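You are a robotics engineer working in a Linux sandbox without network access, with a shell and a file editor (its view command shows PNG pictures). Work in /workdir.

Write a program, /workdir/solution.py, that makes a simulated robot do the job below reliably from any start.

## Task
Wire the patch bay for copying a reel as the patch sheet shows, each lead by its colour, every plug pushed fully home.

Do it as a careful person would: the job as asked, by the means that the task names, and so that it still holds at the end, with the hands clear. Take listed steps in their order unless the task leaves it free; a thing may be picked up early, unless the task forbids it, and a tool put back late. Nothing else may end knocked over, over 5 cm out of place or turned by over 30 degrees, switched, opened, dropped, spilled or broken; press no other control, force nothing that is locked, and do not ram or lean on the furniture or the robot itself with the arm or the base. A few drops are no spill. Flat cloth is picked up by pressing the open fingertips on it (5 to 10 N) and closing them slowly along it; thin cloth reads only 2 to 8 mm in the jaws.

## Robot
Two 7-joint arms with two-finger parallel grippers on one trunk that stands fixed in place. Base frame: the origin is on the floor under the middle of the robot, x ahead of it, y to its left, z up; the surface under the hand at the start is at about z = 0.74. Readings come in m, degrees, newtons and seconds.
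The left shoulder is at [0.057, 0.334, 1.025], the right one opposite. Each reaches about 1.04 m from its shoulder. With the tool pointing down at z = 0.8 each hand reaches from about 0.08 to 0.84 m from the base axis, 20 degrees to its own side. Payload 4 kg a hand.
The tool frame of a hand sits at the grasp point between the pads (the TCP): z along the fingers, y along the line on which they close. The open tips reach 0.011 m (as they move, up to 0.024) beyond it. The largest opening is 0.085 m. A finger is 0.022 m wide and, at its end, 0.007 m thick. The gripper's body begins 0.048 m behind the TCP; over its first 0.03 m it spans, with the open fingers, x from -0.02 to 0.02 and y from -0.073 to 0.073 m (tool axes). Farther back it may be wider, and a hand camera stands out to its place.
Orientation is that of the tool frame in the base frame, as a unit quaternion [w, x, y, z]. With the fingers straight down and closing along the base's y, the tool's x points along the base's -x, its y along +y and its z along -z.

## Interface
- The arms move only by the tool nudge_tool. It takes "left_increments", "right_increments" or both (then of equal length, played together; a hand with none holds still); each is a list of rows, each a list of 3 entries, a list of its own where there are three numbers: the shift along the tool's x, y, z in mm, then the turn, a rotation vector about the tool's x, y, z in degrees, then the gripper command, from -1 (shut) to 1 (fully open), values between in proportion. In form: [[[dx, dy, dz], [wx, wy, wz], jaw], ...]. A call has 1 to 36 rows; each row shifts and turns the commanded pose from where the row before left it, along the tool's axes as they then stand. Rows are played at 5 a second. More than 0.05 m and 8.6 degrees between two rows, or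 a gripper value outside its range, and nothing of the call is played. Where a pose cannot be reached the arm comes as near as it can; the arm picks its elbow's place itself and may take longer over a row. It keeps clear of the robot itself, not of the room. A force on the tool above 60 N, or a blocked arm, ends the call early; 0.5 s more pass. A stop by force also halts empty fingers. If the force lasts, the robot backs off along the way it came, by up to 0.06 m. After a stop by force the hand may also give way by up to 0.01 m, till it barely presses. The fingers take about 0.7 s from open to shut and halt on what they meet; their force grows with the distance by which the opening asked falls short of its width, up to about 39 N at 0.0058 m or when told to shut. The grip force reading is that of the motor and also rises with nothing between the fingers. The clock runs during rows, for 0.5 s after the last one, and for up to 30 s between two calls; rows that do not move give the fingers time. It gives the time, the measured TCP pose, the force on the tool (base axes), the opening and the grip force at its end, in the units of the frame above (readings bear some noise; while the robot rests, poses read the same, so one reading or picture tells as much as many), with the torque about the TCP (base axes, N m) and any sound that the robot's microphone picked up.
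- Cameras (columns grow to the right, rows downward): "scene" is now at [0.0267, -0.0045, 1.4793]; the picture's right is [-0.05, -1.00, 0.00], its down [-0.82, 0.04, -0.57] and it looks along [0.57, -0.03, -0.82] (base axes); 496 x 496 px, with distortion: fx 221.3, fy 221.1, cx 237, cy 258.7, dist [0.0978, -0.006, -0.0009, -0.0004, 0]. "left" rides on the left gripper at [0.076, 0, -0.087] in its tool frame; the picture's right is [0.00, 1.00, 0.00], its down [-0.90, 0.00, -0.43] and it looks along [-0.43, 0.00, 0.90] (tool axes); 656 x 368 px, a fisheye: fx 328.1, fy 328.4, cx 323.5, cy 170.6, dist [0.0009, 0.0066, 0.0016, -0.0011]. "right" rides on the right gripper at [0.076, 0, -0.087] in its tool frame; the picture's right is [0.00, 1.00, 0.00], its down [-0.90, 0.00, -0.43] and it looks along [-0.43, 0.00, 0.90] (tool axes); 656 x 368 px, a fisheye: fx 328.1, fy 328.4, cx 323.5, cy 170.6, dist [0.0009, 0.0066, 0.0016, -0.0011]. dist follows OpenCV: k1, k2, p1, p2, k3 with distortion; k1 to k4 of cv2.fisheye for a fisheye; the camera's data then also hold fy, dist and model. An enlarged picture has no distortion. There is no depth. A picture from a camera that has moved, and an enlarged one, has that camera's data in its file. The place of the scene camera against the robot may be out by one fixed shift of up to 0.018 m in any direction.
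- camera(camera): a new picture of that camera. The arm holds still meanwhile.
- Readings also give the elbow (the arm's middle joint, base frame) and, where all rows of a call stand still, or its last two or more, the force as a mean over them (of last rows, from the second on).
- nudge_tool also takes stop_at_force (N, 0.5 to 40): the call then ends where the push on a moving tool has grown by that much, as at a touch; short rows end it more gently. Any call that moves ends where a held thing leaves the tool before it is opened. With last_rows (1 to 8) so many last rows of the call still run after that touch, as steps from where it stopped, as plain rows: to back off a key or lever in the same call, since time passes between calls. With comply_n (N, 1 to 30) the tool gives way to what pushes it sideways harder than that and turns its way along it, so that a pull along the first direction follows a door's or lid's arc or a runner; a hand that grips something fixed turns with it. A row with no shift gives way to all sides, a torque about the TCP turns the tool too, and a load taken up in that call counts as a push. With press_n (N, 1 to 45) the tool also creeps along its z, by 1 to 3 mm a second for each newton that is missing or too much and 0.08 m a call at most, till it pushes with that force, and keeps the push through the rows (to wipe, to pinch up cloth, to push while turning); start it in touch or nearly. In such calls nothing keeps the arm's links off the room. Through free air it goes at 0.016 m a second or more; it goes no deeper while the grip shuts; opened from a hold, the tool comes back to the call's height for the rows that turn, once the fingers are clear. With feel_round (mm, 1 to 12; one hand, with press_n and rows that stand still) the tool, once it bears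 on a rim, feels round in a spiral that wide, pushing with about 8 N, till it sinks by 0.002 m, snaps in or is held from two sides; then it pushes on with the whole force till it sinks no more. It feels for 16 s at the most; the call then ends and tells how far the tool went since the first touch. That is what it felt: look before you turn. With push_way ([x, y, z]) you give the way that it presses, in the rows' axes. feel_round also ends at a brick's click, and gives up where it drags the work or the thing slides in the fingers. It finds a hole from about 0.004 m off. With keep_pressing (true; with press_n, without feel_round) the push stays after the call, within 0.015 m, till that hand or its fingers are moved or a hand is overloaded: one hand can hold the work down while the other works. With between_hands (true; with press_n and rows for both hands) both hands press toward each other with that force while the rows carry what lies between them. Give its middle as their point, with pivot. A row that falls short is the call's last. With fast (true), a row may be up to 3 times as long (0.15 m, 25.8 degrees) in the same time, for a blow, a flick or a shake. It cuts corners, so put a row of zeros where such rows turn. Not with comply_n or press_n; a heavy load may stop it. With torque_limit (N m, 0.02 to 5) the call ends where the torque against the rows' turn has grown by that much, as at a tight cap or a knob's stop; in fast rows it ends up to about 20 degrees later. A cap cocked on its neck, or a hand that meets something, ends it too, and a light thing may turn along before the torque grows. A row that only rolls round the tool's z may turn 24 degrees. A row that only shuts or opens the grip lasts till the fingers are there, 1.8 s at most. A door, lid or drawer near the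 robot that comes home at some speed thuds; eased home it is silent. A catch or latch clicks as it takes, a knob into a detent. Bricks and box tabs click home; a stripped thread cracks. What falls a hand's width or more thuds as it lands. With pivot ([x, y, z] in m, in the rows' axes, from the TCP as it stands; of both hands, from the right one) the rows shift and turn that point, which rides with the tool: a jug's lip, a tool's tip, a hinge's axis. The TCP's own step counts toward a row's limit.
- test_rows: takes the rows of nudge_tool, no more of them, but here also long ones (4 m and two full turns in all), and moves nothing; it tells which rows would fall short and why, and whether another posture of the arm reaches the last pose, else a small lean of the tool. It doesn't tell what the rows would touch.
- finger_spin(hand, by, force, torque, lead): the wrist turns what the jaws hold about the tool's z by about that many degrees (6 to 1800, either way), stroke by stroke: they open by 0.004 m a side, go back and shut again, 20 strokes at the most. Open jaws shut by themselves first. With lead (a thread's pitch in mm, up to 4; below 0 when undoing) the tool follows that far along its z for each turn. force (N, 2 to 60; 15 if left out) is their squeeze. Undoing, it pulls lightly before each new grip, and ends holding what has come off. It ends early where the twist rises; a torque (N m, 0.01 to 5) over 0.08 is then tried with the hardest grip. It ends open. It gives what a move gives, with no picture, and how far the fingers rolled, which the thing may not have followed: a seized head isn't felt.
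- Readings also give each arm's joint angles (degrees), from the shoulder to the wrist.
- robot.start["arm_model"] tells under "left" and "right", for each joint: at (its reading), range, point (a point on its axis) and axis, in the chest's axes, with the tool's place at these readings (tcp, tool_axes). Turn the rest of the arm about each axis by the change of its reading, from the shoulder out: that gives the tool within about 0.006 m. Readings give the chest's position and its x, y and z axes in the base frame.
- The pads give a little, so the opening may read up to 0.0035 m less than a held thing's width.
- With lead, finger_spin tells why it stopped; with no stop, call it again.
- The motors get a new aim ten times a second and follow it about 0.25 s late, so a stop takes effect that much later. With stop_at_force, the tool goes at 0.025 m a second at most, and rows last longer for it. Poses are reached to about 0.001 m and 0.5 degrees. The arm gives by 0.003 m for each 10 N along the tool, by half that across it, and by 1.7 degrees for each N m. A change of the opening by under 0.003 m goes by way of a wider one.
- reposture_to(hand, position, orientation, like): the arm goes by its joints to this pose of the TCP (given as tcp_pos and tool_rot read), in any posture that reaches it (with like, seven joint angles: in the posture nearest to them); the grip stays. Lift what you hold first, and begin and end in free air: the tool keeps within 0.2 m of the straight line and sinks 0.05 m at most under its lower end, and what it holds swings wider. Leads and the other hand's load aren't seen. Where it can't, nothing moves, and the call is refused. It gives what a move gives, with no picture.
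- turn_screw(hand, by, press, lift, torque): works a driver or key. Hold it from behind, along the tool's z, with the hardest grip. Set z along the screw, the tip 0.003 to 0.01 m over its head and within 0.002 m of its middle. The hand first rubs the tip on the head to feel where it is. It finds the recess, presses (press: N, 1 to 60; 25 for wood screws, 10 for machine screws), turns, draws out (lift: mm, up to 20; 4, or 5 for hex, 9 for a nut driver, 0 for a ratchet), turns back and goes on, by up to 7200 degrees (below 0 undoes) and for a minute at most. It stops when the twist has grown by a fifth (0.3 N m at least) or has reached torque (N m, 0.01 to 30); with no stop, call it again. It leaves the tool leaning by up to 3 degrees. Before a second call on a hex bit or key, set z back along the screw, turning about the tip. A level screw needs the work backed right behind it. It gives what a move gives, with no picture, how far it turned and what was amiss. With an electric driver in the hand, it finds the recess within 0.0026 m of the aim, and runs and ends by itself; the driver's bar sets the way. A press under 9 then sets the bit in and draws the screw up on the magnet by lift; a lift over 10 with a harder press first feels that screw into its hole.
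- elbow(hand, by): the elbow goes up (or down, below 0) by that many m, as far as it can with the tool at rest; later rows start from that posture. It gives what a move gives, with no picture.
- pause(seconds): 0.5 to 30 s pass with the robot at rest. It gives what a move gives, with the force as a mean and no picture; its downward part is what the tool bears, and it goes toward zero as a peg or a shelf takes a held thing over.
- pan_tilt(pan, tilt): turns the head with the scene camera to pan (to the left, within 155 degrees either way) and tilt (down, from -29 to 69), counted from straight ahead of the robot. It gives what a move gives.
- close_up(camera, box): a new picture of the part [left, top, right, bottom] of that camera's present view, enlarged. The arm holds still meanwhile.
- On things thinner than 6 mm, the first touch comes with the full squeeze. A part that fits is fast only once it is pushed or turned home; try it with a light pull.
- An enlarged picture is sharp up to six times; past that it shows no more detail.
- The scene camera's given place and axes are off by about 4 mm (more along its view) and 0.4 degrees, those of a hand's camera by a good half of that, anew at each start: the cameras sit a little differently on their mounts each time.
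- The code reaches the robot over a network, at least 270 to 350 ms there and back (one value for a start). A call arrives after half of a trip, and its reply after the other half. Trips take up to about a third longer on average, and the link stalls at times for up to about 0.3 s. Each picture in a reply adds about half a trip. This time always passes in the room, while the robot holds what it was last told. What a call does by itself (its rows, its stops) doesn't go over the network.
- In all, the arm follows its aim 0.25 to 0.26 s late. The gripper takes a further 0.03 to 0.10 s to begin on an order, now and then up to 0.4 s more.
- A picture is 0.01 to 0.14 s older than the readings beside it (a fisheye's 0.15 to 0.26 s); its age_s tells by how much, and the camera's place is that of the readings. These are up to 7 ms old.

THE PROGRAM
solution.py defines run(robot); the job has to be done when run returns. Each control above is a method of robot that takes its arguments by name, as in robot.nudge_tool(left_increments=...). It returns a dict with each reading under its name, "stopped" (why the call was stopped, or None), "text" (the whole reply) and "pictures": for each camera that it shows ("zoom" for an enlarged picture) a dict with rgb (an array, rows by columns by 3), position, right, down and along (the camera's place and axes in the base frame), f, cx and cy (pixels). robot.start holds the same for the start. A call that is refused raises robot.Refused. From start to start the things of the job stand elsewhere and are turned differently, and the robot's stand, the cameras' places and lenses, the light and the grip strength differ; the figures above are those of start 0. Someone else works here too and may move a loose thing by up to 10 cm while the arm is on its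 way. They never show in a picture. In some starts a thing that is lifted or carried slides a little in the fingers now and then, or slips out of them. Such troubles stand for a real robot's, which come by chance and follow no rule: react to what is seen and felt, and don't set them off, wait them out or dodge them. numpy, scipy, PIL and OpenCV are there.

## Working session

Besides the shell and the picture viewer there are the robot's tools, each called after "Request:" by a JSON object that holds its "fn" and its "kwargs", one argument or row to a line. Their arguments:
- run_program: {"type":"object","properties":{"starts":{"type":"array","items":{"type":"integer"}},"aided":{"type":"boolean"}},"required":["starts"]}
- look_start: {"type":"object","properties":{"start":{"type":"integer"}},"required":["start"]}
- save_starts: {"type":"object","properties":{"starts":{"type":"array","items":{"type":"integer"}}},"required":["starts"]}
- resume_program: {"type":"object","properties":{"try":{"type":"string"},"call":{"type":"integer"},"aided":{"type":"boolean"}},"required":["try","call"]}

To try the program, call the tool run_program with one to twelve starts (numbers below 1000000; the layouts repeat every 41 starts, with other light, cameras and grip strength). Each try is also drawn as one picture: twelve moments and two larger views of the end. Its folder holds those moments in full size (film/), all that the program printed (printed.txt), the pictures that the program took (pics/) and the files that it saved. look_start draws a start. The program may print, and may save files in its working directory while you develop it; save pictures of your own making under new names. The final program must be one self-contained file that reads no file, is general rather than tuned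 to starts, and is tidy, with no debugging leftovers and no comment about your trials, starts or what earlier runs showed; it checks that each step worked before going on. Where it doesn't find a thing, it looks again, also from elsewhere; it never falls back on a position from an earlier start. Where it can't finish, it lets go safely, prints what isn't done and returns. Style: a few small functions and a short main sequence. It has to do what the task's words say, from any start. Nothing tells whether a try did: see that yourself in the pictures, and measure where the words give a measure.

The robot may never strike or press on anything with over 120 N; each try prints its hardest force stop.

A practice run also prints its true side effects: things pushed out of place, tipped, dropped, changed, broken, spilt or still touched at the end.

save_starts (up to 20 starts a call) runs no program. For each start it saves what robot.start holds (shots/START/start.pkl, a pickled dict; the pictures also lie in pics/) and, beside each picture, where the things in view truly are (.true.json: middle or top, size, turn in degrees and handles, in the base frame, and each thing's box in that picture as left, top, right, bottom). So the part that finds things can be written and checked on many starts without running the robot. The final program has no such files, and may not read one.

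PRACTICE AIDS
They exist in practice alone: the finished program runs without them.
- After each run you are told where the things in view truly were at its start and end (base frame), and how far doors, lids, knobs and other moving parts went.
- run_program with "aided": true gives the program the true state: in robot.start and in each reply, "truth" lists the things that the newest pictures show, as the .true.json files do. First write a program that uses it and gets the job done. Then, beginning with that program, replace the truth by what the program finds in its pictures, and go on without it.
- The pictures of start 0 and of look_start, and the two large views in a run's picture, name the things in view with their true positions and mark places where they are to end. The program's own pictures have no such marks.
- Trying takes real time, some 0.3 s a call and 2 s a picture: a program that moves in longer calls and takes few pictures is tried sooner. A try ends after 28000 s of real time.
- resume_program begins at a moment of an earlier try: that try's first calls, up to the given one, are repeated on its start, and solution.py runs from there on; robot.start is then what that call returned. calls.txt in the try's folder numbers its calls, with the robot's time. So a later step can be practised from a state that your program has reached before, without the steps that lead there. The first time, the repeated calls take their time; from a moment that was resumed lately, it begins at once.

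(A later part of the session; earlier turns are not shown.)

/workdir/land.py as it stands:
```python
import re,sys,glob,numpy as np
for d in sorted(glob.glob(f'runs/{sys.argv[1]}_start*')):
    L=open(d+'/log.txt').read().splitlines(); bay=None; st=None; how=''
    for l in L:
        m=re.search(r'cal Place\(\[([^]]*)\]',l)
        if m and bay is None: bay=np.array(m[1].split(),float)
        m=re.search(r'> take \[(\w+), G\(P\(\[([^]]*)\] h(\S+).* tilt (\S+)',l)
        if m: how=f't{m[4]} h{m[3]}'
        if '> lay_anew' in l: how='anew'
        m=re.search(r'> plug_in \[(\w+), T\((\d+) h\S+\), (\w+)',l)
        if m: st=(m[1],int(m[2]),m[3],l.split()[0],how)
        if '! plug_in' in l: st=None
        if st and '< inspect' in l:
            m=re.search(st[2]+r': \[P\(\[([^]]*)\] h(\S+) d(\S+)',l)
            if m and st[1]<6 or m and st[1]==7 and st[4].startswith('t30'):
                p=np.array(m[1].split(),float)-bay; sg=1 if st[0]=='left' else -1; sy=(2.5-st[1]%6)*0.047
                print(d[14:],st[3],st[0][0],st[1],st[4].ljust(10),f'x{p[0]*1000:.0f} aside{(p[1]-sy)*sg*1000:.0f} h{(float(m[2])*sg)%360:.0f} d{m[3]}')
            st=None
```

Request:
{"fn": "run_program", "kwargs": {
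  "starts": [1,4,8,10,12,14,19,25,27,33,36,38],
  "aided": true
}}

```text
start 1: the program ran to its end; ended at 1188 s after 573 calls; force stops 0; side effects: dub plug green out on the floor; dub plug green in on the floor; picture: runs/024_start1/film.png
truly, at the start (base frame, m): patch lead middle [0.551, 0.414, 0.743]; jack plug middle [0.585, 0.287, 0.747], turned -170.0 degrees; jack plug middle [0.625, 0.305, 0.747], turned 138.0 degrees; patch lead middle [0.491, -0.157, 0.743]; jack plug middle [0.453, -0.031, 0.747], turned 66.0 degrees; jack plug middle [0.497, -0.026, 0.747], turned 168.0 degrees; patch lead middle [0.469, 0.414, 0.743]; jack plug middle [0.439, 0.286, 0.747], turned 150.0 degrees; jack plug middle [0.483, 0.284, 0.747], turned 152.0 degrees; patch lead middle [0.705, -0.305, 0.743]; jack plug middle [0.643, -0.191, 0.747], turned -169.0 degrees; jack plug middle [0.684, -0.175, 0.747], turned 151.0 degrees; patch lead middle [0.737, 0.419, 0.743]; jack plug middle [0.709, 0.291, 0.747], turned 79.0 degrees; jack plug middle [0.753, 0.289, 0.747], turned 161.0 degrees
truly, at the end (base frame, m): patch lead middle [0.674, 0.093, 0.904]; jack plug middle [0.685, 0.176, 0.798], turned 171.0 degrees; jack plug middle [0.625, -0.011, 0.798], turned -32.0 degrees; patch lead middle [0.639, 0.095, 0.822]; jack plug middle [0.685, 0.083, 0.798], turned -1.0 degrees; jack plug middle [0.625, 0.082, 0.798], turned -23.0 degrees; patch lead middle [0.7, -0.018, 0.837]; jack plug middle [0.685, 0.036, 0.798], turned 175.0 degrees; jack plug middle [0.625, -0.059, 0.798], turned -155.0 degrees; patch lead middle [0.368, 0.145, 0.01]; jack plug middle [0.309, 0.033, 0.012], turned 10.0 degrees; jack plug middle [0.344, 0.017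, 0.008], turned -25.0 degrees; patch lead middle [0.737, 0.419, 0.743]; jack plug middle [0.709, 0.291, 0.748], turned 77.0 degrees; jack plug middle [0.753, 0.289, 0.747], turned 161.0 degrees

start 4: the program ran to its end; ended at 1145 s after 568 calls; force stops 0; side effects: none; picture: runs/024_start4/film.png
truly, at the start (base frame, m): patch lead middle [0.551, 0.197, 0.743]; jack plug middle [0.561, 0.066, 0.747], turned 76.0 degrees; jack plug middle [0.604, 0.077, 0.747], turned 135.0 degrees; patch lead middle [0.565, -0.306, 0.743]; jack plug middle [0.478, -0.212, 0.747], turned 175.0 degrees; jack plug middle [0.512, -0.184, 0.747], turned -170.0 degrees; patch lead middle [0.54, 0.061, 0.743]; jack plug middle [0.518, -0.047, 0.747], turned 45.0 degrees; jack plug middle [0.557, -0.068, 0.747], turned 140.0 degrees; patch lead middle [0.622, -0.544, 0.743]; jack plug middle [0.611, -0.413, 0.747], turned 162.0 degrees; jack plug middle [0.654, -0.416, 0.747], turned 84.0 degrees; patch lead middle [0.721, 0.231, 0.743]; jack plug middle [0.658, 0.116, 0.747], turned 63.0 degrees; jack plug middle [0.7, 0.102, 0.747], turned 145.0 degrees; patch sheet middle [0.832, -0.414, 0.873], turned -99.0 degrees
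truly, at the end (base frame, m): patch lead middle [0.652, -0.101, 0.903]; jack plug middle [0.685, -0.024, 0.798], turned 172.0 degrees; jack plug middle [0.625, -0.211, 0.798], turned -33.0 degrees; patch lead middle [0.621, -0.123, 0.818]; jack plug middle [0.685, -0.118, 0.798], turned -59.0 degrees; jack plug middle [0.625, -0.118, 0.798], turned -31.0 degrees; patch lead middle [0.649, -0.16, 0.829]; jack plug middle [0.685, -0.165, 0.798], turned -127.0 degrees; jack plug middle [0.625, -0.258, 0.798], turned -50.0 degrees; patch lead middle [0.651, -0.151, 0.851]; jack plug middle [0.685, -0.211, 0.798], turned 3.0 degrees; jack plug middle [0.625, -0.023, 0.798], turned 0.0 degrees; patch lead middle [0.524, -0.167, 0.785]; jack plug middle [0.47, -0.057, 0.747], turned 175.0 degrees; jack plug middle [0.435, -0.249, 0.748], turned -57.0 degrees

start 8: the program ran to its end; ended at 1179 s after 614 calls; force stops 0; side effects: dub plug green out on the floor; dub plug green in on the floor; picture: runs/024_start8/film.png
truly, at the start (base frame, m): patch lead middle [0.503, 0.284, 0.743]; jack plug middle [0.464, 0.158, 0.747], turned 157.0 degrees; jack plug middle [0.507, 0.153, 0.747], turned 99.0 degrees; patch lead middle [0.477, -0.336, 0.743]; jack plug middle [0.39, -0.237, 0.747], turned 101.0 degrees; jack plug middle [0.428, -0.214, 0.747], turned -177.0 degrees; patch lead middle [0.364, 0.11, 0.743]; jack plug middle [0.37, -0.021, 0.747], turned 157.0 degrees; jack plug middle [0.413, -0.012, 0.747], turned 174.0 degrees; patch lead middle [0.451, -0.461, 0.743]; jack plug middle [0.43, -0.332, 0.748], turned 156.0 degrees; jack plug middle [0.472, -0.331, 0.747], turned 18.0 degrees; patch lead middle [0.593, 0.3, 0.743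]; jack plug middle [0.555, 0.174, 0.747], turned 75.0 degrees; jack plug middle [0.598, 0.169, 0.747], turned 156.0 degrees; return box leaflet middle [0.781, 0.15, 0.873], turned 90.0 degrees
truly, at the end (base frame, m): patch lead middle [0.552, -0.047, 0.899]; jack plug middle [0.585, 0.026, 0.798], turned 176.0 degrees; jack plug middle [0.525, -0.161, 0.798], turned -67.0 degrees; patch lead middle [0.554, -0.116, 0.828]; jack plug middle [0.585, -0.067, 0.798], turned -8.0 degrees; jack plug middle [0.525, -0.068, 0.798], turned -36.0 degrees; patch lead middle [0.607, -0.195, 0.83]; jack plug middle [0.525, -0.209, 0.798], turned -19.0 degrees; jack plug middle [0.585, -0.114, 0.798], turned 89.0 degrees; patch lead middle [0.223, 0.014, 0.041]; jack plug middle [0.243, -0.106, 0.008], turned -174.0 degrees; jack plug middle [0.184, -0.1, 0.025], turned -179.0 degrees; patch lead middle [0.512, -0.156, 0.792]; jack plug middle [0.585, -0.208, 0.798], turned 178.0 degrees; jack plug middle [0.462, 0.006, 0.748], turned -171.0 degrees

start 10: the program ran to its end; ended at 1163 s after 602 calls; force stops 0; side effects: none; picture: runs/024_start10/film.png
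truly, at the start (base frame, m): patch lead middle [0.514, 0.455, 0.743]; jack plug middle [0.474, 0.329, 0.747], turned 157.0 degrees; jack plug middle [0.518, 0.323, 0.747], turned 91.0 degrees; patch lead middle [0.416, -0.199, 0.743]; jack plug middle [0.398, -0.07, 0.747], turned 57.0 degrees; jack plug middle [0.442, -0.071, 0.747], turned 159.0 degrees; patch lead middle [0.432, 0.36, 0.743]; jack plug middle [0.397, 0.234, 0.747], turned 149.0 degrees; jack plug middle [0.44, 0.23, 0.747], turned 153.0 degrees; patch lead middle [0.531, -0.32, 0.743]; jack plug middle [0.487, -0.196, 0.747], turned 177.0 degrees; jack plug middle [0.53, -0.188, 0.747], turned 98.0 degrees; patch lead middle [0.646, 0.447, 0.743]; jack plug middle [0.599, 0.326, 0.747], turned 102.0 degrees; jack plug middle [0.641, 0.316, 0.747], turned 156.0 degrees; patch sheet middle [0.721, -0.23, 0.873], turned -96.0 degrees
truly, at the end (base frame, m): patch lead middle [0.568, 0.107, 0.837]; jack plug middle [0.585, 0.177, 0.798], turned 174.0 degrees; jack plug middle [0.525, -0.011, 0.798], turned -27.0 degrees; patch lead middle [0.537, 0.093, 0.819]; jack plug middle [0.585, 0.083, 0.798], turned -1.0 degrees; jack plug middle [0.525, 0.082, 0.798], turned -22.0 degrees; patch lead middle [0.592, -0.023, 0.825]; jack plug middle [0.585, 0.036, 0.798], turned 176.0 degrees; jack plug middle [0.525, -0.059, 0.798], turned -158.0 degrees; patch lead middle [0.551, 0.054, 0.835]; jack plug middle [0.585, -0.011, 0.798], turned -3.0 degrees; jack plug middle [0.525, 0.177, 0.798], turned -33.0 degrees; patch lead middle [0.505, 0.0, 0.792]; jack plug middle [0.585, -0.058, 0.798], turned -104.0 degrees; jack plug middle [0.47, 0.168, 0.748], turned -177.0 degrees

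start 12: the program crashed; ended at 36 s after 22 calls; force stops 0; side effects: none; picture: runs/024_start12/film.png
truly, at the start (base frame, m): patch lead middle [0.624, 0.443, 0.745]; jack plug middle [0.629, 0.305, 0.747], turned -175.0 degrees; jack plug middle [0.668, 0.329, 0.748], turned -149.0 degrees; patch lead middle [0.492, -0.26, 0.743]; jack plug middle [0.518, -0.132, 0.747], turned -5.0 degrees; jack plug middle [0.559, -0.148, 0.747], turned 117.0 degrees; patch lead middle [0.587, 0.241, 0.743]; jack plug middle [0.547, 0.117, 0.747], turned 141.0 degrees; jack plug middle [0.591, 0.11, 0.747], turned 156.0 degrees; patch lead middle [0.628, -0.371, 0.743]; jack plug middle [0.632, -0.24, 0.747], turned 155.0 degrees; jack plug middle [0.675, -0.248, 0.747], turned 76.0 degrees; patch lead middle [0.697, 0.378, 0.743]; jack plug middle [0.728, 0.252, 0.747], turned 152.0 degrees; jack plug middle [0.768, 0.268, 0.747], turned 84.0 degrees
truly, at the end (base frame, m): patch lead middle [0.624, 0.443, 0.745]; jack plug middle [0.629, 0.305, 0.747], turned -175.0 degrees; jack plug middle [0.668, 0.329, 0.748], turned -149.0 degrees; patch lead middle [0.492, -0.26, 0.743]; jack plug middle [0.518, -0.132, 0.747], turned -5.0 degrees; jack plug middle [0.559, -0.148, 0.747], turned 117.0 degrees; patch lead middle [0.587, 0.241, 0.743]; jack plug middle [0.547, 0.117, 0.747], turned 141.0 degrees; jack plug middle [0.591, 0.11, 0.747], turned 156.0 degrees; patch lead middle [0.628, -0.371, 0.743]; jack plug middle [0.632, -0.24, 0.747], turned 155.0 degrees; jack plug middle [0.675, -0.248, 0.747], turned 76.0 degrees; patch lead middle [0.697, 0.378, 0.743]; jack plug middle [0.728, 0.252, 0.747], turned 152.0 degrees; jack plug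 middle [0.768, 0.268, 0.747], turned 84.0 degrees; return box leaflet middle [0.931, 0.25, 0.873], turned 90.0 degrees
Traceback (most recent call last):
  File "solution.py", line 1254, in run
    try: _run(_Robot(robot))
         ~~~~^^^^^^^^^^^^^^^
  File "solution.py", line 1156, in run
    job.survey()
    ~~~~~~~~~~^^
  File "solution.py", line 1219, in g
    try: r = f(*a, **k)
             ~^^^^^^^^^
  File "solution.py", line 711, in survey
    self.calibrate(hand, rough)
    ~~~~~~~~~~~~~~^^^^^^^^^^^^^
  File "solution.py", line 1245, in _cal2
    def _cal2(s, h, b): _cal(s, h, b); print("  cal", _fmt(h.bay), h.camera.correction, h.camera.grey, 'slit', round(h.offset*1000,1))
                        ~~~~^^^^^^^^^
  File "solution.py", line 740, in calibrate
    raise Trouble(f"the {hand.side} camera cannot make out the sockets")
<run_path>.Trouble: the left camera cannot make out the sockets

start 14: the program ran to its end; ended at 1119 s after 560 calls; force stops 0; side effects: none; picture: runs/024_start14/film.png
truly, at the start (base frame, m): patch lead middle [0.683, 0.486, 0.745]; jack plug middle [0.632, 0.368, 0.747], turned 159.0 degrees; jack plug middle [0.653, 0.359, 0.748], turned -176.0 degrees; patch lead middle [0.47, -0.211, 0.742]; jack plug middle [0.503, -0.084, 0.747], turned -24.0 degrees; jack plug middle [0.543, -0.103, 0.747], turned -24.0 degrees; patch lead middle [0.491, 0.262, 0.743]; jack plug middle [0.531, 0.137, 0.747], turned -164.0 degrees; jack plug middle [0.57, 0.158, 0.747], turned -163.0 degrees; patch lead middle [0.666, -0.268, 0.743]; jack plug middle [0.622, -0.144, 0.747], turned 177.0 degrees; jack plug middle [0.666, -0.136, 0.747], turned 97.0 degrees; patch lead middle [0.664, 0.415, 0.75];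 jack plug middle [0.724, 0.314, 0.75], turned -130.0 degrees; jack plug middle [0.755, 0.317, 0.747], turned -133.0 degrees
truly, at the end (base frame, m): patch lead middle [0.659, 0.134, 0.803]; jack plug middle [0.563, 0.262, 0.748], turned 31.0 degrees; jack plug middle [0.735, 0.177, 0.798], turned 114.0 degrees; patch lead middle [0.7, 0.032, 0.823]; jack plug middle [0.735, 0.082, 0.798], turned 4.0 degrees; jack plug middle [0.675, 0.082, 0.798], turned 104.0 degrees; patch lead middle [0.688, -0.005, 0.823]; jack plug middle [0.735, 0.035, 0.798], turned 173.0 degrees; jack plug middle [0.675, -0.058, 0.798], turned -158.0 degrees; patch lead middle [0.728, 0.072, 0.852]; jack plug middle [0.735, -0.011, 0.798], turned 14.0 degrees; jack plug middle [0.675, 0.177, 0.798], turned 18.0 degrees; patch lead middle [0.614, 0.361, 0.743]; jack plug middle [0.729, 0.299, 0.748], turned -158.0 degrees; jack plug middle [0.744, 0.34, 0.748], turned -127.0 degrees

start 19: the program ran to its end; ended at 1176 s after 574 calls; force stops 0; side effects: none; picture: runs/024_start19/film.png
truly, at the start (base frame, m): patch lead middle [0.622, 0.276, 0.746]; jack plug middle [0.615, 0.143, 0.748], turned -165.0 degrees; jack plug middle [0.661, 0.152, 0.748], turned -159.0 degrees; patch lead middle [0.617, -0.328, 0.743]; jack plug middle [0.535, -0.23, 0.747], turned 173.0 degrees; jack plug middle [0.571, -0.204, 0.747], turned -165.0 degrees; patch lead middle [0.609, 0.163, 0.743]; jack plug middle [0.564, 0.041, 0.747], turned 152.0 degrees; jack plug middle [0.606, 0.032, 0.747], turned 145.0 degrees; patch lead middle [0.653, -0.53, 0.743]; jack plug middle [0.671, -0.4, 0.747], turned 151.0 degrees; jack plug middle [0.713, -0.413, 0.747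], turned 124.0 degrees; patch lead middle [0.682, 0.23, 0.743]; jack plug middle [0.719, 0.104, 0.747], turned -179.0 degrees; jack plug middle [0.759, 0.124, 0.747], turned 178.0 degrees
truly, at the end (base frame, m): patch lead middle [0.712, -0.084, 0.835]; jack plug middle [0.735, -0.023, 0.798], turned -179.0 degrees; jack plug middle [0.675, -0.211, 0.798], turned -113.0 degrees; patch lead middle [0.676, -0.14, 0.817]; jack plug middle [0.735, -0.118, 0.798], turned -61.0 degrees; jack plug middle [0.675, -0.117, 0.798], turned -41.0 degrees; patch lead middle [0.702, -0.158, 0.824]; jack plug middle [0.735, -0.165, 0.798], turned 173.0 degrees; jack plug middle [0.675, -0.258, 0.798], turned -3.0 degrees; patch lead middle [0.733, -0.131, 0.856]; jack plug middle [0.735, -0.212, 0.798], turned 2.0 degrees; jack plug middle [0.675, -0.024, 0.798], turned 7.0 degrees; patch lead middle [0.455, -0.183, 0.669]; jack plug middle [0.451, -0.187, 0.471], turned -41.0 degrees; jack plug middle [0.529, -0.06, 0.749], turned -13.0 degrees

start 25: the program ran to its end; ended at 1558 s after 768 calls; force stops 0; side effects: none; picture: runs/024_start25/film.png
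truly, at the start (base frame, m): patch lead middle [0.661, 0.303, 0.743]; jack plug middle [0.622, 0.182, 0.747], turned 162.0 degrees; jack plug middle [0.671, 0.167, 0.747], turned 161.0 degrees; patch lead middle [0.558, -0.314, 0.743]; jack plug middle [0.571, -0.184, 0.747], turned 21.0 degrees; jack plug middle [0.614, -0.196, 0.747], turned 132.0 degrees; patch lead middle [0.57, 0.27, 0.743]; jack plug middle [0.539, 0.138, 0.747], turned 128.0 degrees; jack plug middle [0.583, 0.146, 0.747], turned 146.0 degrees; patch lead middle [0.593, -0.426, 0.744]; jack plug middle [0.57, -0.297, 0.748], turned -131.0 degrees; jack plug middle [0.614, -0.297, 0.747], turned 142.0 degrees; patch lead middle [0.759, 0.307, 0.743]; jack plug middle [0.741, 0.178, 0.747], turned 83.0 degrees; jack plug middle [0.785, 0.179, 0.747], turned 165.0 degrees
truly, at the end (base frame, m): patch lead middle [0.719, -0.041, 0.843]; jack plug middle [0.735, 0.026, 0.798], turned 175.0 degrees; jack plug middle [0.675, -0.161, 0.798], turned -29.0 degrees; patch lead middle [0.688, -0.047, 0.822]; jack plug middle [0.735, -0.067, 0.798], turned -7.0 degrees; jack plug middle [0.675, -0.068, 0.798], turned -20.0 degrees; patch lead middle [0.744, -0.17, 0.827]; jack plug middle [0.735, -0.114, 0.798], turned 178.0 degrees; jack plug middle [0.675, -0.209, 0.798], turned -156.0 degrees; patch lead middle [0.733, -0.076, 0.822]; jack plug middle [0.675, 0.027, 0.798], turned -162.0 degrees; jack plug middle [0.735, -0.162, 0.798], turned 10.0 degrees; patch lead middle [0.554, -0.277, 0.757]; jack plug middle [0.677, -0.26, 0.748], turned -62.0 degrees; jack plug middle [0.589, -0.194, 0.748], turned 28.0 degrees

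start 27: the program ran to its end; ended at 1630 s after 835 calls; force stops 0; side effects: none; picture: runs/024_start27/film.png
truly, at the start (base frame, m): patch lead middle [0.675, 0.254, 0.743]; jack plug middle [0.619, 0.136, 0.747], turned 149.0 degrees; jack plug middle [0.661, 0.124, 0.747], turned 93.0 degrees; patch lead middle [0.554, -0.25, 0.743]; jack plug middle [0.514, -0.125, 0.747], turned 67.0 degrees; jack plug middle [0.558, -0.119, 0.747], turned 169.0 degrees; patch lead middle [0.547, 0.125, 0.743]; jack plug middle [0.515, -0.002, 0.747], turned 141.0 degrees; jack plug middle [0.558, -0.005, 0.747], turned 158.0 degrees; patch lead middle [0.714, -0.492, 0.743]; jack plug middle [0.692, -0.362, 0.747], turned 166.0 degrees; jack plug middle [0.736, -0.362, 0.747], turned 87.0 degrees; patch lead middle [0.761, 0.267, 0.743]; jack plug middle [0.756, 0.136, 0.747], turned 90.0 degrees; jack plug middle [0.8, 0.142, 0.747], turned 171.0 degrees
truly, at the end (base frame, m): patch lead middle [0.688, -0.048, 0.872]; jack plug middle [0.735, 0.026, 0.798], turned 175.0 degrees; jack plug middle [0.675, -0.161, 0.798], turned -65.0 degrees; patch lead middle [0.688, -0.092, 0.821]; jack plug middle [0.735, -0.067, 0.798], turned 10.0 degrees; jack plug middle [0.675, -0.068, 0.798], turned -22.0 degrees; patch lead middle [0.688, -0.107, 0.834]; jack plug middle [0.735, -0.115, 0.798], turned 176.0 degrees; jack plug middle [0.675, -0.208, 0.798], turned -43.0 degrees; patch lead middle [0.712, -0.089, 0.88]; jack plug middle [0.735, -0.161, 0.798], turned 0.0 degrees; jack plug middle [0.675, 0.026, 0.798], turned -3.0 degrees; patch lead middle [0.547, -0.307, 0.756]; jack plug middle [0.621, -0.232, 0.747], turned -9.0 degrees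; jack plug middle [0.567, -0.219, 0.748], turned 42.0 degrees

start 33: the program ran to its end; ended at 1121 s after 520 calls; force stops 0; side effects: none; picture: runs/024_start33/film.png
truly, at the start (base frame, m): patch lead middle [0.673, 0.391, 0.743]; jack plug middle [0.625, 0.269, 0.748], turned -138.0 degrees; jack plug middle [0.668, 0.26, 0.747], turned 115.0 degrees; patch lead middle [0.505, -0.273, 0.743]; jack plug middle [0.501, -0.142, 0.747], turned 51.0 degrees; jack plug middle [0.545, -0.148, 0.747], turned 153.0 degrees; patch lead middle [0.62, 0.244, 0.743]; jack plug middle [0.559, 0.128, 0.747], turned 129.0 degrees; jack plug middle [0.6, 0.114, 0.747], turned 142.0 degrees; patch lead middle [0.767, -0.379, 0.743]; jack plug middle [0.728, -0.254, 0.747], turned 174.0 degrees; jack plug middle [0.771, -0.248, 0.747], turned 95.0 degrees; patch lead middle [0.798, 0.409, 0.743]; jack plug middle [0.749, 0.291, 0.747], turned 70.0 degrees; jack plug middle [0.79, 0.277, 0.747], turned 151.0 degrees
truly, at the end (base frame, m): patch lead middle [0.717, 0.198, 0.805]; jack plug middle [0.735, 0.126, 0.798], turned 170.0 degrees; jack plug middle [0.623, 0.321, 0.748], turned -123.0 degrees; patch lead middle [0.669, 0.03, 0.82]; jack plug middle [0.735, 0.032, 0.798], turned -40.0 degrees; jack plug middle [0.675, 0.032, 0.798], turned -22.0 degrees; patch lead middle [0.692, -0.006, 0.827]; jack plug middle [0.735, -0.014, 0.798], turned -95.0 degrees; jack plug middle [0.675, -0.109, 0.798], turned 45.0 degrees; patch lead middle [0.767, -0.379, 0.743]; jack plug middle [0.728, -0.254, 0.747], turned 174.0 degrees; jack plug middle [0.771, -0.248, 0.747], turned 95.0 degrees; patch lead middle [0.798, 0.409, 0.743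]; jack plug middle [0.749, 0.291, 0.747], turned 70.0 degrees; jack plug middle [0.79, 0.277, 0.747], turned 151.0 degrees

start 36: the program ran to its end; ended at 1167 s after 606 calls; force stops 1, the hardest at 66 N; side effects: dub plug green out on the floor; dub plug green in on the floor; picture: runs/024_start36/film.png
truly, at the start (base frame, m): patch lead middle [0.689, 0.284, 0.743]; jack plug middle [0.63, 0.167, 0.748], turned 41.0 degrees; jack plug middle [0.672, 0.154, 0.747], turned 110.0 degrees; patch lead middle [0.541, -0.482, 0.743]; jack plug middle [0.568, -0.354, 0.747], turned 37.0 degrees; jack plug middle [0.609, -0.371, 0.747], turned 139.0 degrees; patch lead middle [0.609, 0.163, 0.743]; jack plug middle [0.572, 0.046, 0.747], turned 101.0 degrees; jack plug middle [0.613, 0.03, 0.747], turned 145.0 degrees; patch lead middle [0.786, -0.532, 0.743]; jack plug middle [0.71, -0.429, 0.747], turned -157.0 degrees; jack plug middle [0.746, -0.405, 0.747], turned 108.0 degrees; patch lead middle [0.803, 0.211, 0.743]; jack plug middle [0.752, 0.098, 0.747], turned 32.0 degrees; jack plug middle [0.791, 0.079, 0.747], turned 144.0 degrees
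truly, at the end (base frame, m): patch lead middle [0.722, -0.087, 0.847]; jack plug middle [0.735, -0.023, 0.798], turned 164.0 degrees; jack plug middle [0.675, -0.211, 0.799], turned -102.0 degrees; patch lead middle [0.686, -0.108, 0.82]; jack plug middle [0.735, -0.117, 0.798], turned -1.0 degrees; jack plug middle [0.675, -0.118, 0.798], turned -22.0 degrees; patch lead middle [0.699, -0.16, 0.83]; jack plug middle [0.735, -0.164, 0.798], turned 175.0 degrees; jack plug middle [0.675, -0.258, 0.798], turned -5.0 degrees; patch lead middle [0.47, -0.04, 0.01]; jack plug middle [0.367, -0.112, 0.012], turned -23.0 degrees; jack plug middle [0.379, -0.127, 0.008], turned -68.0 degrees; patch lead middle [0.803, 0.211, 0.743]; jack plug middle [0.751, 0.098, 0.747], turned -15.0 degrees; jack plug middle [0.791, 0.079, 0.747], turned 144.0 degrees

start 38: the program ran to its end; ended at 1134 s after 581 calls; force stops 0; side effects: dub plug white out on the floor; dub plug white in on the floor; picture: runs/024_start38/film.png
truly, at the start (base frame, m): patch lead middle [0.648, 0.332, 0.743]; jack plug middle [0.598, 0.21, 0.747], turned 152.0 degrees; jack plug middle [0.641, 0.201, 0.747], turned 94.0 degrees; patch lead middle [0.574, -0.441, 0.743]; jack plug middle [0.551, -0.312, 0.747], turned 60.0 degrees; jack plug middle [0.595, -0.312, 0.747], turned 161.0 degrees; patch lead middle [0.512, 0.181, 0.743]; jack plug middle [0.532, 0.051, 0.747], turned 163.0 degrees; jack plug middle [0.574, 0.065, 0.747], turned -180.0 degrees; patch lead middle [0.657, -0.485, 0.743]; jack plug middle [0.671, -0.354, 0.747], turned 151.0 degrees; jack plug middle [0.714, -0.366, 0.747], turned 72.0 degrees; patch lead middle [0.74, 0.323, 0.743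]; jack plug middle [0.694, 0.2, 0.747], turned 71.0 degrees; jack plug middle [0.737, 0.192, 0.747], turned 152.0 degrees; patch sheet middle [0.875, -0.29, 0.873], turned -92.0 degrees
truly, at the end (base frame, m): patch lead middle [0.722, -0.035, 0.844]; jack plug middle [0.735, 0.027, 0.798], turned 171.0 degrees; jack plug middle [0.675, -0.161, 0.798], turned -133.0 degrees; patch lead middle [0.692, -0.055, 0.821]; jack plug middle [0.735, -0.067, 0.798], turned -4.0 degrees; jack plug middle [0.675, -0.068, 0.798], turned -24.0 degrees; patch lead middle [0.755, -0.19, 0.839]; jack plug middle [0.735, -0.115, 0.798], turned 177.0 degrees; jack plug middle [0.675, -0.209, 0.798], turned -97.0 degrees; patch lead middle [0.712, -0.08, 0.873]; jack plug middle [0.735, -0.161, 0.798], turned 5.0 degrees; jack plug middle [0.675, 0.026, 0.798], turned -3.0 degrees; patch lead middle [0.421, -0.079, 0.006]; jack plug middle [0.41, -0.239, 0.009], turned -149.0 degrees; jack plug middle [0.265, -0.078, 0.01], turned 135.0 degrees
```

```bash
cd /workdir && ./br.sh 024_start1,024_start8,024_start36,024_start38,024_start19 | cut -c1-1300
```

```text
024_start1
@45 t90 yellow | @51take l h-93 s0.98 t30 | to 3 h175 | p2 home 30.6 snap | lay_anew | @105  {'heard': 'pop'} None | to 3 h175 | p2 home 33.9 snap | @145take l h103 s0.98 t80 a0.035 | put_down | @160 t358 !! the yellow plug had to be moved first | @171take l h120 s0.98 t-78 | to 11 h175 | p2 home 20.5 snap
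@208 t461 blue | @214take r h98 s0.97 t30 | to 2 h175 | p2 home 32.1 snap | @258take r h-101 s0.98 t80 a0.035 | put_down | @273 t608 !! the blue plug had to be moved first | @284take r h-120 s0.98 t-78 | to 8 h185 | p2 home 22.3  | p0 home 26.9  | sweep | p2 home 23.6 snap
@352 t762 red | @358take l h-66 s0.98 t30 | to 0 h175 | p2 home 32.2 snap | @404take l h160 s0.96 t-78 | @409 t869 FORCE left [-0.5, -2.2, 3.4] [0.5492, 0.3646, 0.766] | to 10 h175 | p2 home 19.4 snap
@437 t932 green | @442take r h110 s0.98 t80 | put_down | @462 t1000 !! the green plug had to be moved first | @463  {'heard': 'thud, thud'} None | @467 t1009 !! no green plug can be found that a hand can grip | search | @568 t1177 !! no green plug can be found that a hand can grip | @573 t1186 FILLED 6
024_start8
@45 t76 yellow | @56take l h-78 s0.99 t30 | put_down | @78 t150 !! the yellow plug had to be moved first | @89take l h-54 s0.98 t30 | to 3 h175 | p2 home 31.2 snap | @139take r h141 d17 s0.98 t-68 | to 11 h155 | p4 home 26.2 snap | @177 t331 SHORT right ([ 0.4904 -0.1938 0.8192] h-25 d22) for ([ 0.4394 -0.1703 0.8454] h-25 d21) [ 21 76 -50 
@182 t345 blue | @188take r h121 s0.97 t30 | to 2 h175 | p2 home 31.0 snap | lay_anew | @241  {'heard': 'pop'} None | to 2 h175 | p2 home 32.3 snap | @283take r h-119 s0.98 t-78 | to 8 h175 | p2 home 20.0 snap | @310 t616 SHORT right ([ 0.4861 -0.0661 0.8071] h-5 d12) for ([ 0.4279 -0.0602 0.8253] h-5 d11) [ 38 79 -36 12
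@315 t630 green | @320take r h92 s0.98 t80 a-0.031 | put_down | @340  {'heard': 'thud, thud'} None | @340 t694 !! the green plug had to be moved first
@345 t700 red | @351take l h-98 s0.99 t30 | to 0 h175 | p2 home 32.2 snap | @398take l h136 s0.98 t-78 | to 10 h175 | p2 home 23.5  | p0 home 27.1  | sweep | p2 home 23.4 snap
@464 t921 green | @464 t921 !! no green plug can be found that a hand can grip | search | @565 t1076 !! no green plug can be found that a hand can grip
@570 t1084 white | @576take l h-98 s0.96 t30 | to 5 h175 | p2 home 30.0 snap | @614 t1177 FILLED 7
024_start36
@45 t79 blue | @51take r h68 s0.98 t30 | to 2 h185 | p2 home 30.6 snap | @98take r h-89 s0.97 t80 a0.035 | put_down | @112 t226 !! the blue plug had to be moved first | @123take r h-120 s0.97 t-78 | to 8 h185 | p2 home 26.1  | p0 home 27.7  | sweep | p2 home 23.9 snap
@184 t360 yellow | @190take l h-112 s0.98 t30 | to 3 h175 | p2 home 32.8 snap | lay_anew | @241  {'heard': 'pop'} None | to 3 h215 | p3 home 34.1 snap | @285take r h-120 s0.96 t-78 b-7 | to 11 h185 | p12 home 36.5  | p0 home 22.8 snap | @370 reposture_to {} stopped (right hand): the force on the tool passed its limit at 
@373 t723 red | @379take l h-104 s0.99 t30 | to 0 h175 | p2 home 31.6 snap | @424take l h127 s0.98 t-78 | to 10 h175 | p2 home 33.6  | p0 home 29.6  | sweep | @470  {} stopped in row 4 (left hand): force (hand on the other arm) | p1 @470 t910 SHORT left ([ 0.6159 -0.2078 0.8448] h-5 d13) for ([ 0.5726 -0.2097 0.8447] h355 d12) [ 93 86 63 77  | p1 home 26.9  | sweep | @496  {} stopped in row 4 (left hand): force (hand on the other arm) | p1 @496 t954 SHORT left ([ 0.6237 -0.2347 0.8468] h-5 d13) for ([ 0.5879 -0.2585 0.8456] h355 d12) [ 90 85 62 71  | p1 home 26.2  | sweep | p4 home 26.1  | sweep | @555  {} stopped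 in row 5 (left hand): force | p1 @555 t1055 SHORT left ([ 0.6064 -0.2081 0.8455] h-5 d12) for ([ 0.5726 -0.2097 0.8468] h355 d12) [ 96 89 68 79  | p1 home 26.3 snap | @571 t1078 SHORT left ([ 0.5789 -0.2007 0.8196] h-5 d12) for ([ 0.5812 -0.2014 0.8345] h-5 d13) [ 100 92 70 82 
@576 t1090 green | @581take r h123 s0.98 t80 | put_down | @601  {'heard': 'thud, thud'} None | @601 t1157 !! the green plug had to be moved first | @606 t1165 FILLED 6
024_start38
@45 t76 yellow | @51take l h-71 s0.99 t30 | to 3 h175 | p2 home 30.0 snap | @98take r h-170 d30 s0.95 t-78 | to 11 h185 | p4 home 21.1 snap
@145 t258 blue | @151take r h90 s0.97 t30 | to 2 h175 | p2 home 31.5 snap | @196take r h-89 s0.91 t80 a0.035 | put_down | @211 t402 !! the blue plug had to be moved first | @222take r h-118 s0.95 t-78 | to 8 h185 | p2 home 24.5  | p0 home 27.7  | sweep | p4 home 24.0 snap
@294 t548 red | @300take l h-102 s0.99 t30 | to 0 h175 | p2 home 30.2 snap | @347take l h124 s0.98 t-78 | to 10 h175 | p2 home 22.0 snap
@383 t715 green | @389take r h75 s0.98 t30 | to 4 h185 | p2 home 31.4 snap | @437take r h-117 s0.96 t-78 | to 6 h185 | p2 home 20.3 snap
@475 t886 white | @480take l h-100 s0.98 t30 | put_down | @500 t952 !! the white plug had to be moved first | @516take l h52 s0.97 t80 | put_down | @538 t1049 !! the white plug had to be moved first | @539  {'heard': 'thud, thud'} None | @557 t1087 !! no white plug can be found that a hand can grip | @576 t1125 !! no white plug can be found that a hand can grip | @581 t1132 FILLED 8
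024_start19
@45 t79 blue | @50take r h126 s0.97 t80 | put_down | @69 t146 !! the blue plug had to be moved first | @80take r h76 s0.98 t30 | to 2 h185 | p2 home 30.9 snap | @128take r h-65 s0.97 t-78 | to 8 h185 | p4 home 21.4 snap
@166 t331 yellow | @172take l h-100 s0.98 t30 | to 3 h175 | p2 home 31.2 snap | lay_anew | @226  {'heard': 'pop'} None | to 3 h175 | p2 home 33.7 snap | @265take r h-141 d11 s0.98 t-78 | to 11 h185 | p4 home 22.9 snap
@306 t629 red | @312take l h-71 s0.98 t30 | to 0 h175 | p2 home 31.6 snap | @358take l h129 s0.97 t-78 | to 10 h175 | p2 home 19.0 snap
@393 t799 green | @399take r h73 s0.96 t30 | to 4 h185 | p2 home 31.9 snap | @444take r h-106 s0.97 t-78 | to 6 h185 | p8 home 18.6 snap
@508 t1005 white | @513take l h-64 s0.96 t30 | put_down | @532 t1072 !! the white plug had to be moved first | @550take r h-56 s0.97 t80 | put_down | @569 t1165 !! the white plug had to be moved first | @574 t1173 FILLED 8
```

```bash
cd /workdir && python land.py 024 | awk '{printf "%s%s", $0, (NR%2?" || ":"\n")}'; echo; grep -h -E 'LAY|> plug_in|> put_down' runs/024_start1/log.txt runs/024_start10/log.txt | sed 's/  */ /g' | cut -c1-130
```

```text
1 [58 l 3 t30 h-93   x-84 aside183 h92 d-0 || 1 [107 l 3 anew       x-107 aside189 h103 d-0
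1 [221 r 2 t30 h98    x-98 aside185 h101 d-0 || 1 [365 l 0 t30 h-66   x-108 aside191 h160 d-0
10 [57 l 3 t30 h-96   x-112 aside192 h110 d-0 || 10 [165 r 2 t30 h88    x-86 aside184 h93 d-0
10 [315 l 0 t30 h-98   x-95 aside176 h146 d9 || 10 [415 r 4 t30 h101   x-72 aside187 h87 d-0
14 [57 r 2 t30 h65    x-99 aside197 h100 d-0 || 14 [106 l 2 anew       x-135 aside50 h131 d11
14 [258 l 3 t30 h-63   x-83 aside193 h92 d-0 || 14 [393 r 4 t30 h100   x-95 aside227 h122 d-0
19 [87 r 2 t30 h76    x-55 aside228 h65 d-0 || 19 [179 l 3 t30 h-100  x-99 aside55 h259 d13
19 [227 r 3 anew       x-149 aside74 h141 d11 || 19 [319 l 0 t30 h-71   x-73 aside247 h129 d-0
19 [406 r 4 t30 h73    x-102 aside189 h106 d-0 || 25 [58 l 3 t30 h-98   x-87 aside199 h96 d-0
25 [169 r 2 t30 h74    x-85 aside139 h91 d-9 || 25 [215 r 2 anew       x-147 aside174 h126 d-0
25 [298 r 4 t30 h64    x-185 aside5 h176 d10 || 25 [386 l 0 t30 h-96   x-64 aside190 h139 d-0
27 [58 r 2 t30 h98    x-83 aside200 h93 d-0 || 27 [169 l 3 t30 h-95   x-100 aside196 h102 d-0
27 [218 r 3 anew       x-141 aside50 h136 d11 || 27 [309 l 0 t30 h-104  x-98 aside213 h151 d-0
27 [399 r 4 t30 h90    x-97 aside185 h101 d-0 || 33 [58 r 2 t30 h82    x-109 aside206 h99 d-0
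33 [238 l 3 t30 h-82   x-83 aside152 h91 d10 || 33 [289 l 3 anew       x-83 aside191 h92 d-0
33 [338 r 3 anew       x-123 aside28 h121 d-0 || 36 [58 r 2 t30 h68    x-79 aside192 h89 d-0
36 [197 l 3 t30 h-112  x-85 aside113 h269 d16 || 36 [243 r 3 anew       x-126 aside61 h120 d-0
36 [386 l 0 t30 h-104  x-44 aside249 h127 d-0 || 38 [57 l 3 t30 h-71   x-122 aside48 h190 d30
38 [157 r 2 t30 h90    x-83 aside181 h89 d-0 || 38 [306 l 0 t30 h-102  x-81 aside253 h124 d-0
38 [396 r 4 t30 h75    x-85 aside278 h117 d-0 || 4 [88 r 2 t30 h77    x-76 aside254 h81 d-0
4 [214 r 3 t30 h87    x-164 aside-15 h143 d-0 || 4 [344 l 0 t30 h-76   x-93 aside208 h151 d-0
4 [426 r 4 t30 h86    x-111 aside245 h119 d-0 || 8 [96 l 3 t30 h-54   x-138 aside69 h141 d17
8 [195 r 2 t30 h121   x-91 aside157 h95 d-0 || 8 [242 r 2 anew       x-133 aside172 h119 d-0
8 [358 l 0 t30 h-98   x-79 aside240 h136 d-0 || 
[58 112] > plug_in [left, T(3 h175), yellow]
[61 123] LAY l [-188 118 447] [[-184, 37, 56], [-180, 15, 433], [-70, 228, -43]]
[63 125] LAY l [-185 124 382] [[-175, 147, -8], [-176, 21, 369], [-70, 228, -43]]
[65 130] LAY l [-187 -18 206] [[-158, -85, -43], [-202, -90, -43], [-111, 49, -41]]
[107 242] > plug_in [left, T(3 h175), yellow]
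[109 246] LAY l [-185 123 448] [[-203, 77, 61], [-176, 17, 435], [-70, 228, -43]]
[111 248] LAY l [-186 122 385] [[-203, 74, -3], [-177, 16, 371], [-70, 228, -43]]
[113 253] LAY l [-186 -17 204] [[-212, -1, -41], [-158, -85, -43], [-202, -91, -43]]
[152 330] > put_down [left, yellow]
[178 398] > plug_in [left, T(11 h175), yellow]
[221 485] > plug_in [right, T(2 h175), blue]
[223 493] LAY r [-182 -121 450] [[-162, -113, 56], [-174, -18, 436], [-30, -118, 8]]
[225 495] LAY r [-188 -124 382] [[-178, -107, -12], [-179, -21, 368], [-30, -118, 8]]
[227 500] LAY r [-187 18 205] [[-180, -86, -41], [-176, 121, 191], [-30, -118, 8]]
[265 580] > put_down [right, blue]
[290 647] > plug_in [right, T(8 h185), blue]
[365 784] > plug_in [left, T(0 h175), red]
[368 793] LAY l [-181 265 451] [[-149, 237, 49], [-173, 161, 436], [54, 232, -43]]
[370 796] LAY l [-189 263 384] [[-200, 257, -12], [-180, 158, 370], [54, 232, -43]]
[372 800] LAY l [-186 125 203] [[-177, 20, 189], [-190, 250, -42], [-30, 23, 8]]
[409 869] > plug_in [left, T(10 h175), red]
[449 954] > put_down [right, green]
[454 974] LAY r [-190 -206 461] [[-159, -203, 83], [-270, -176, 436], [-30, -118, 8]]
[456 977] LAY r [-188 -210 387] [[-159, -207, 9], [-269, -180, 362], [-30, -118, 8]]
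[458 982] LAY r [-189 -69 209] [[-170, -106, -41], [-271, -39, 185], [-30, -70, 8]]
[57 93] > plug_in [left, T(3 h175), yellow]
[60 103] LAY l [-187 125 449] [[-193, 116, 55], [-178, 20, 435], [-81, 270, -43]]
[62 106] LAY l [-187 123 384] [[-188, 110, -11], [-178, 18, 370], [-81, 270, -43]]
[64 110] LAY l [-187 -18 205] [[-191, 85, -41], [-178, -123, 191], [-157, -129, -43]]
[100 183] > put_down [left, yellow]
[124 246] > plug_in [left, T(11 h175), yellow]
[165 324] > plug_in [right, T(2 h175), blue]
[168 333] LAY r [-185 -123 448] [[-161, -94, 52], [-178, -20, 433], [-30, -118, 8]]
[170 335] LAY r [-187 -122 384] [[-174, -68, -11], [-178, -19, 370], [-30, -118, 8]]
[172 340] LAY r [-187 17 204] [[-182, -78, -41], [-178, 119, 191], [-30, -118, 8]]
[209 415] > put_down [right, blue]
[235 482] > plug_in [right, T(8 h185), blue]
[315 615] > plug_in [left, T(0 h175), red]
[318 625] LAY l [-185 262 449] [[-151, 255, 48], [-177, 158, 434], [44, 267, -43]]
[320 627] LAY l [-187 263 384] [[-177, 254, -12], [-178, 159, 370], [44, 267, -43]]
[322 632] LAY l [-188 122 204] [[-178, 18, 190], [-135, 288, -41], [-30, 23, 8]]
[364 703] > plug_in [left, T(10 h175), red]
[415 791] > plug_in [right, T(4 h185), green]
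[418 800] LAY r [-185 -217 450] [[-208, -218, 50], [-177, -115, 436], [-30, -118, 8]]
[420 803] LAY r [-187 -219 383] [[-172, -204, -12], [-178, -116, 369], [-30, -118, 8]]
[422 808] LAY r [-186 -77 204] [[-176, -179, -41], [-178, 26, 190], [-30, -71, 8]]
[458 875] > plug_in [right, T(6 h185), green]
[495 949] > put_down [left, white]
[500 968] LAY l [-188 205 454] [[-175, 197, 82], [-267, 176, 430], [-30, 117, 8]]
[502 971] LAY l [-189 209 389] [[-184, 207, 17], [-269, 180, 365], [-30, 117, 8]]
[504 975] LAY l [-190 68 208] [[-180, 109, -37], [-269, 39, 185], [-30, 23, 8]]
[534 1042] > plug_in [left, T(5 h175), white]
[536 1049] LAY l [-185 29 450] [[-174, 10, 60], [-176, -74, 434], [-30, 23, 8]]
[538 1052] LAY l [-186 27 386] [[-201, 7, -5], [-177, -76, 370], [-30, 23, 8]]
[540 1056] LAY l [-186 -111 205] [[-214, -48, -41], [-176, -214, 189], [-30, -118, 8]]
```

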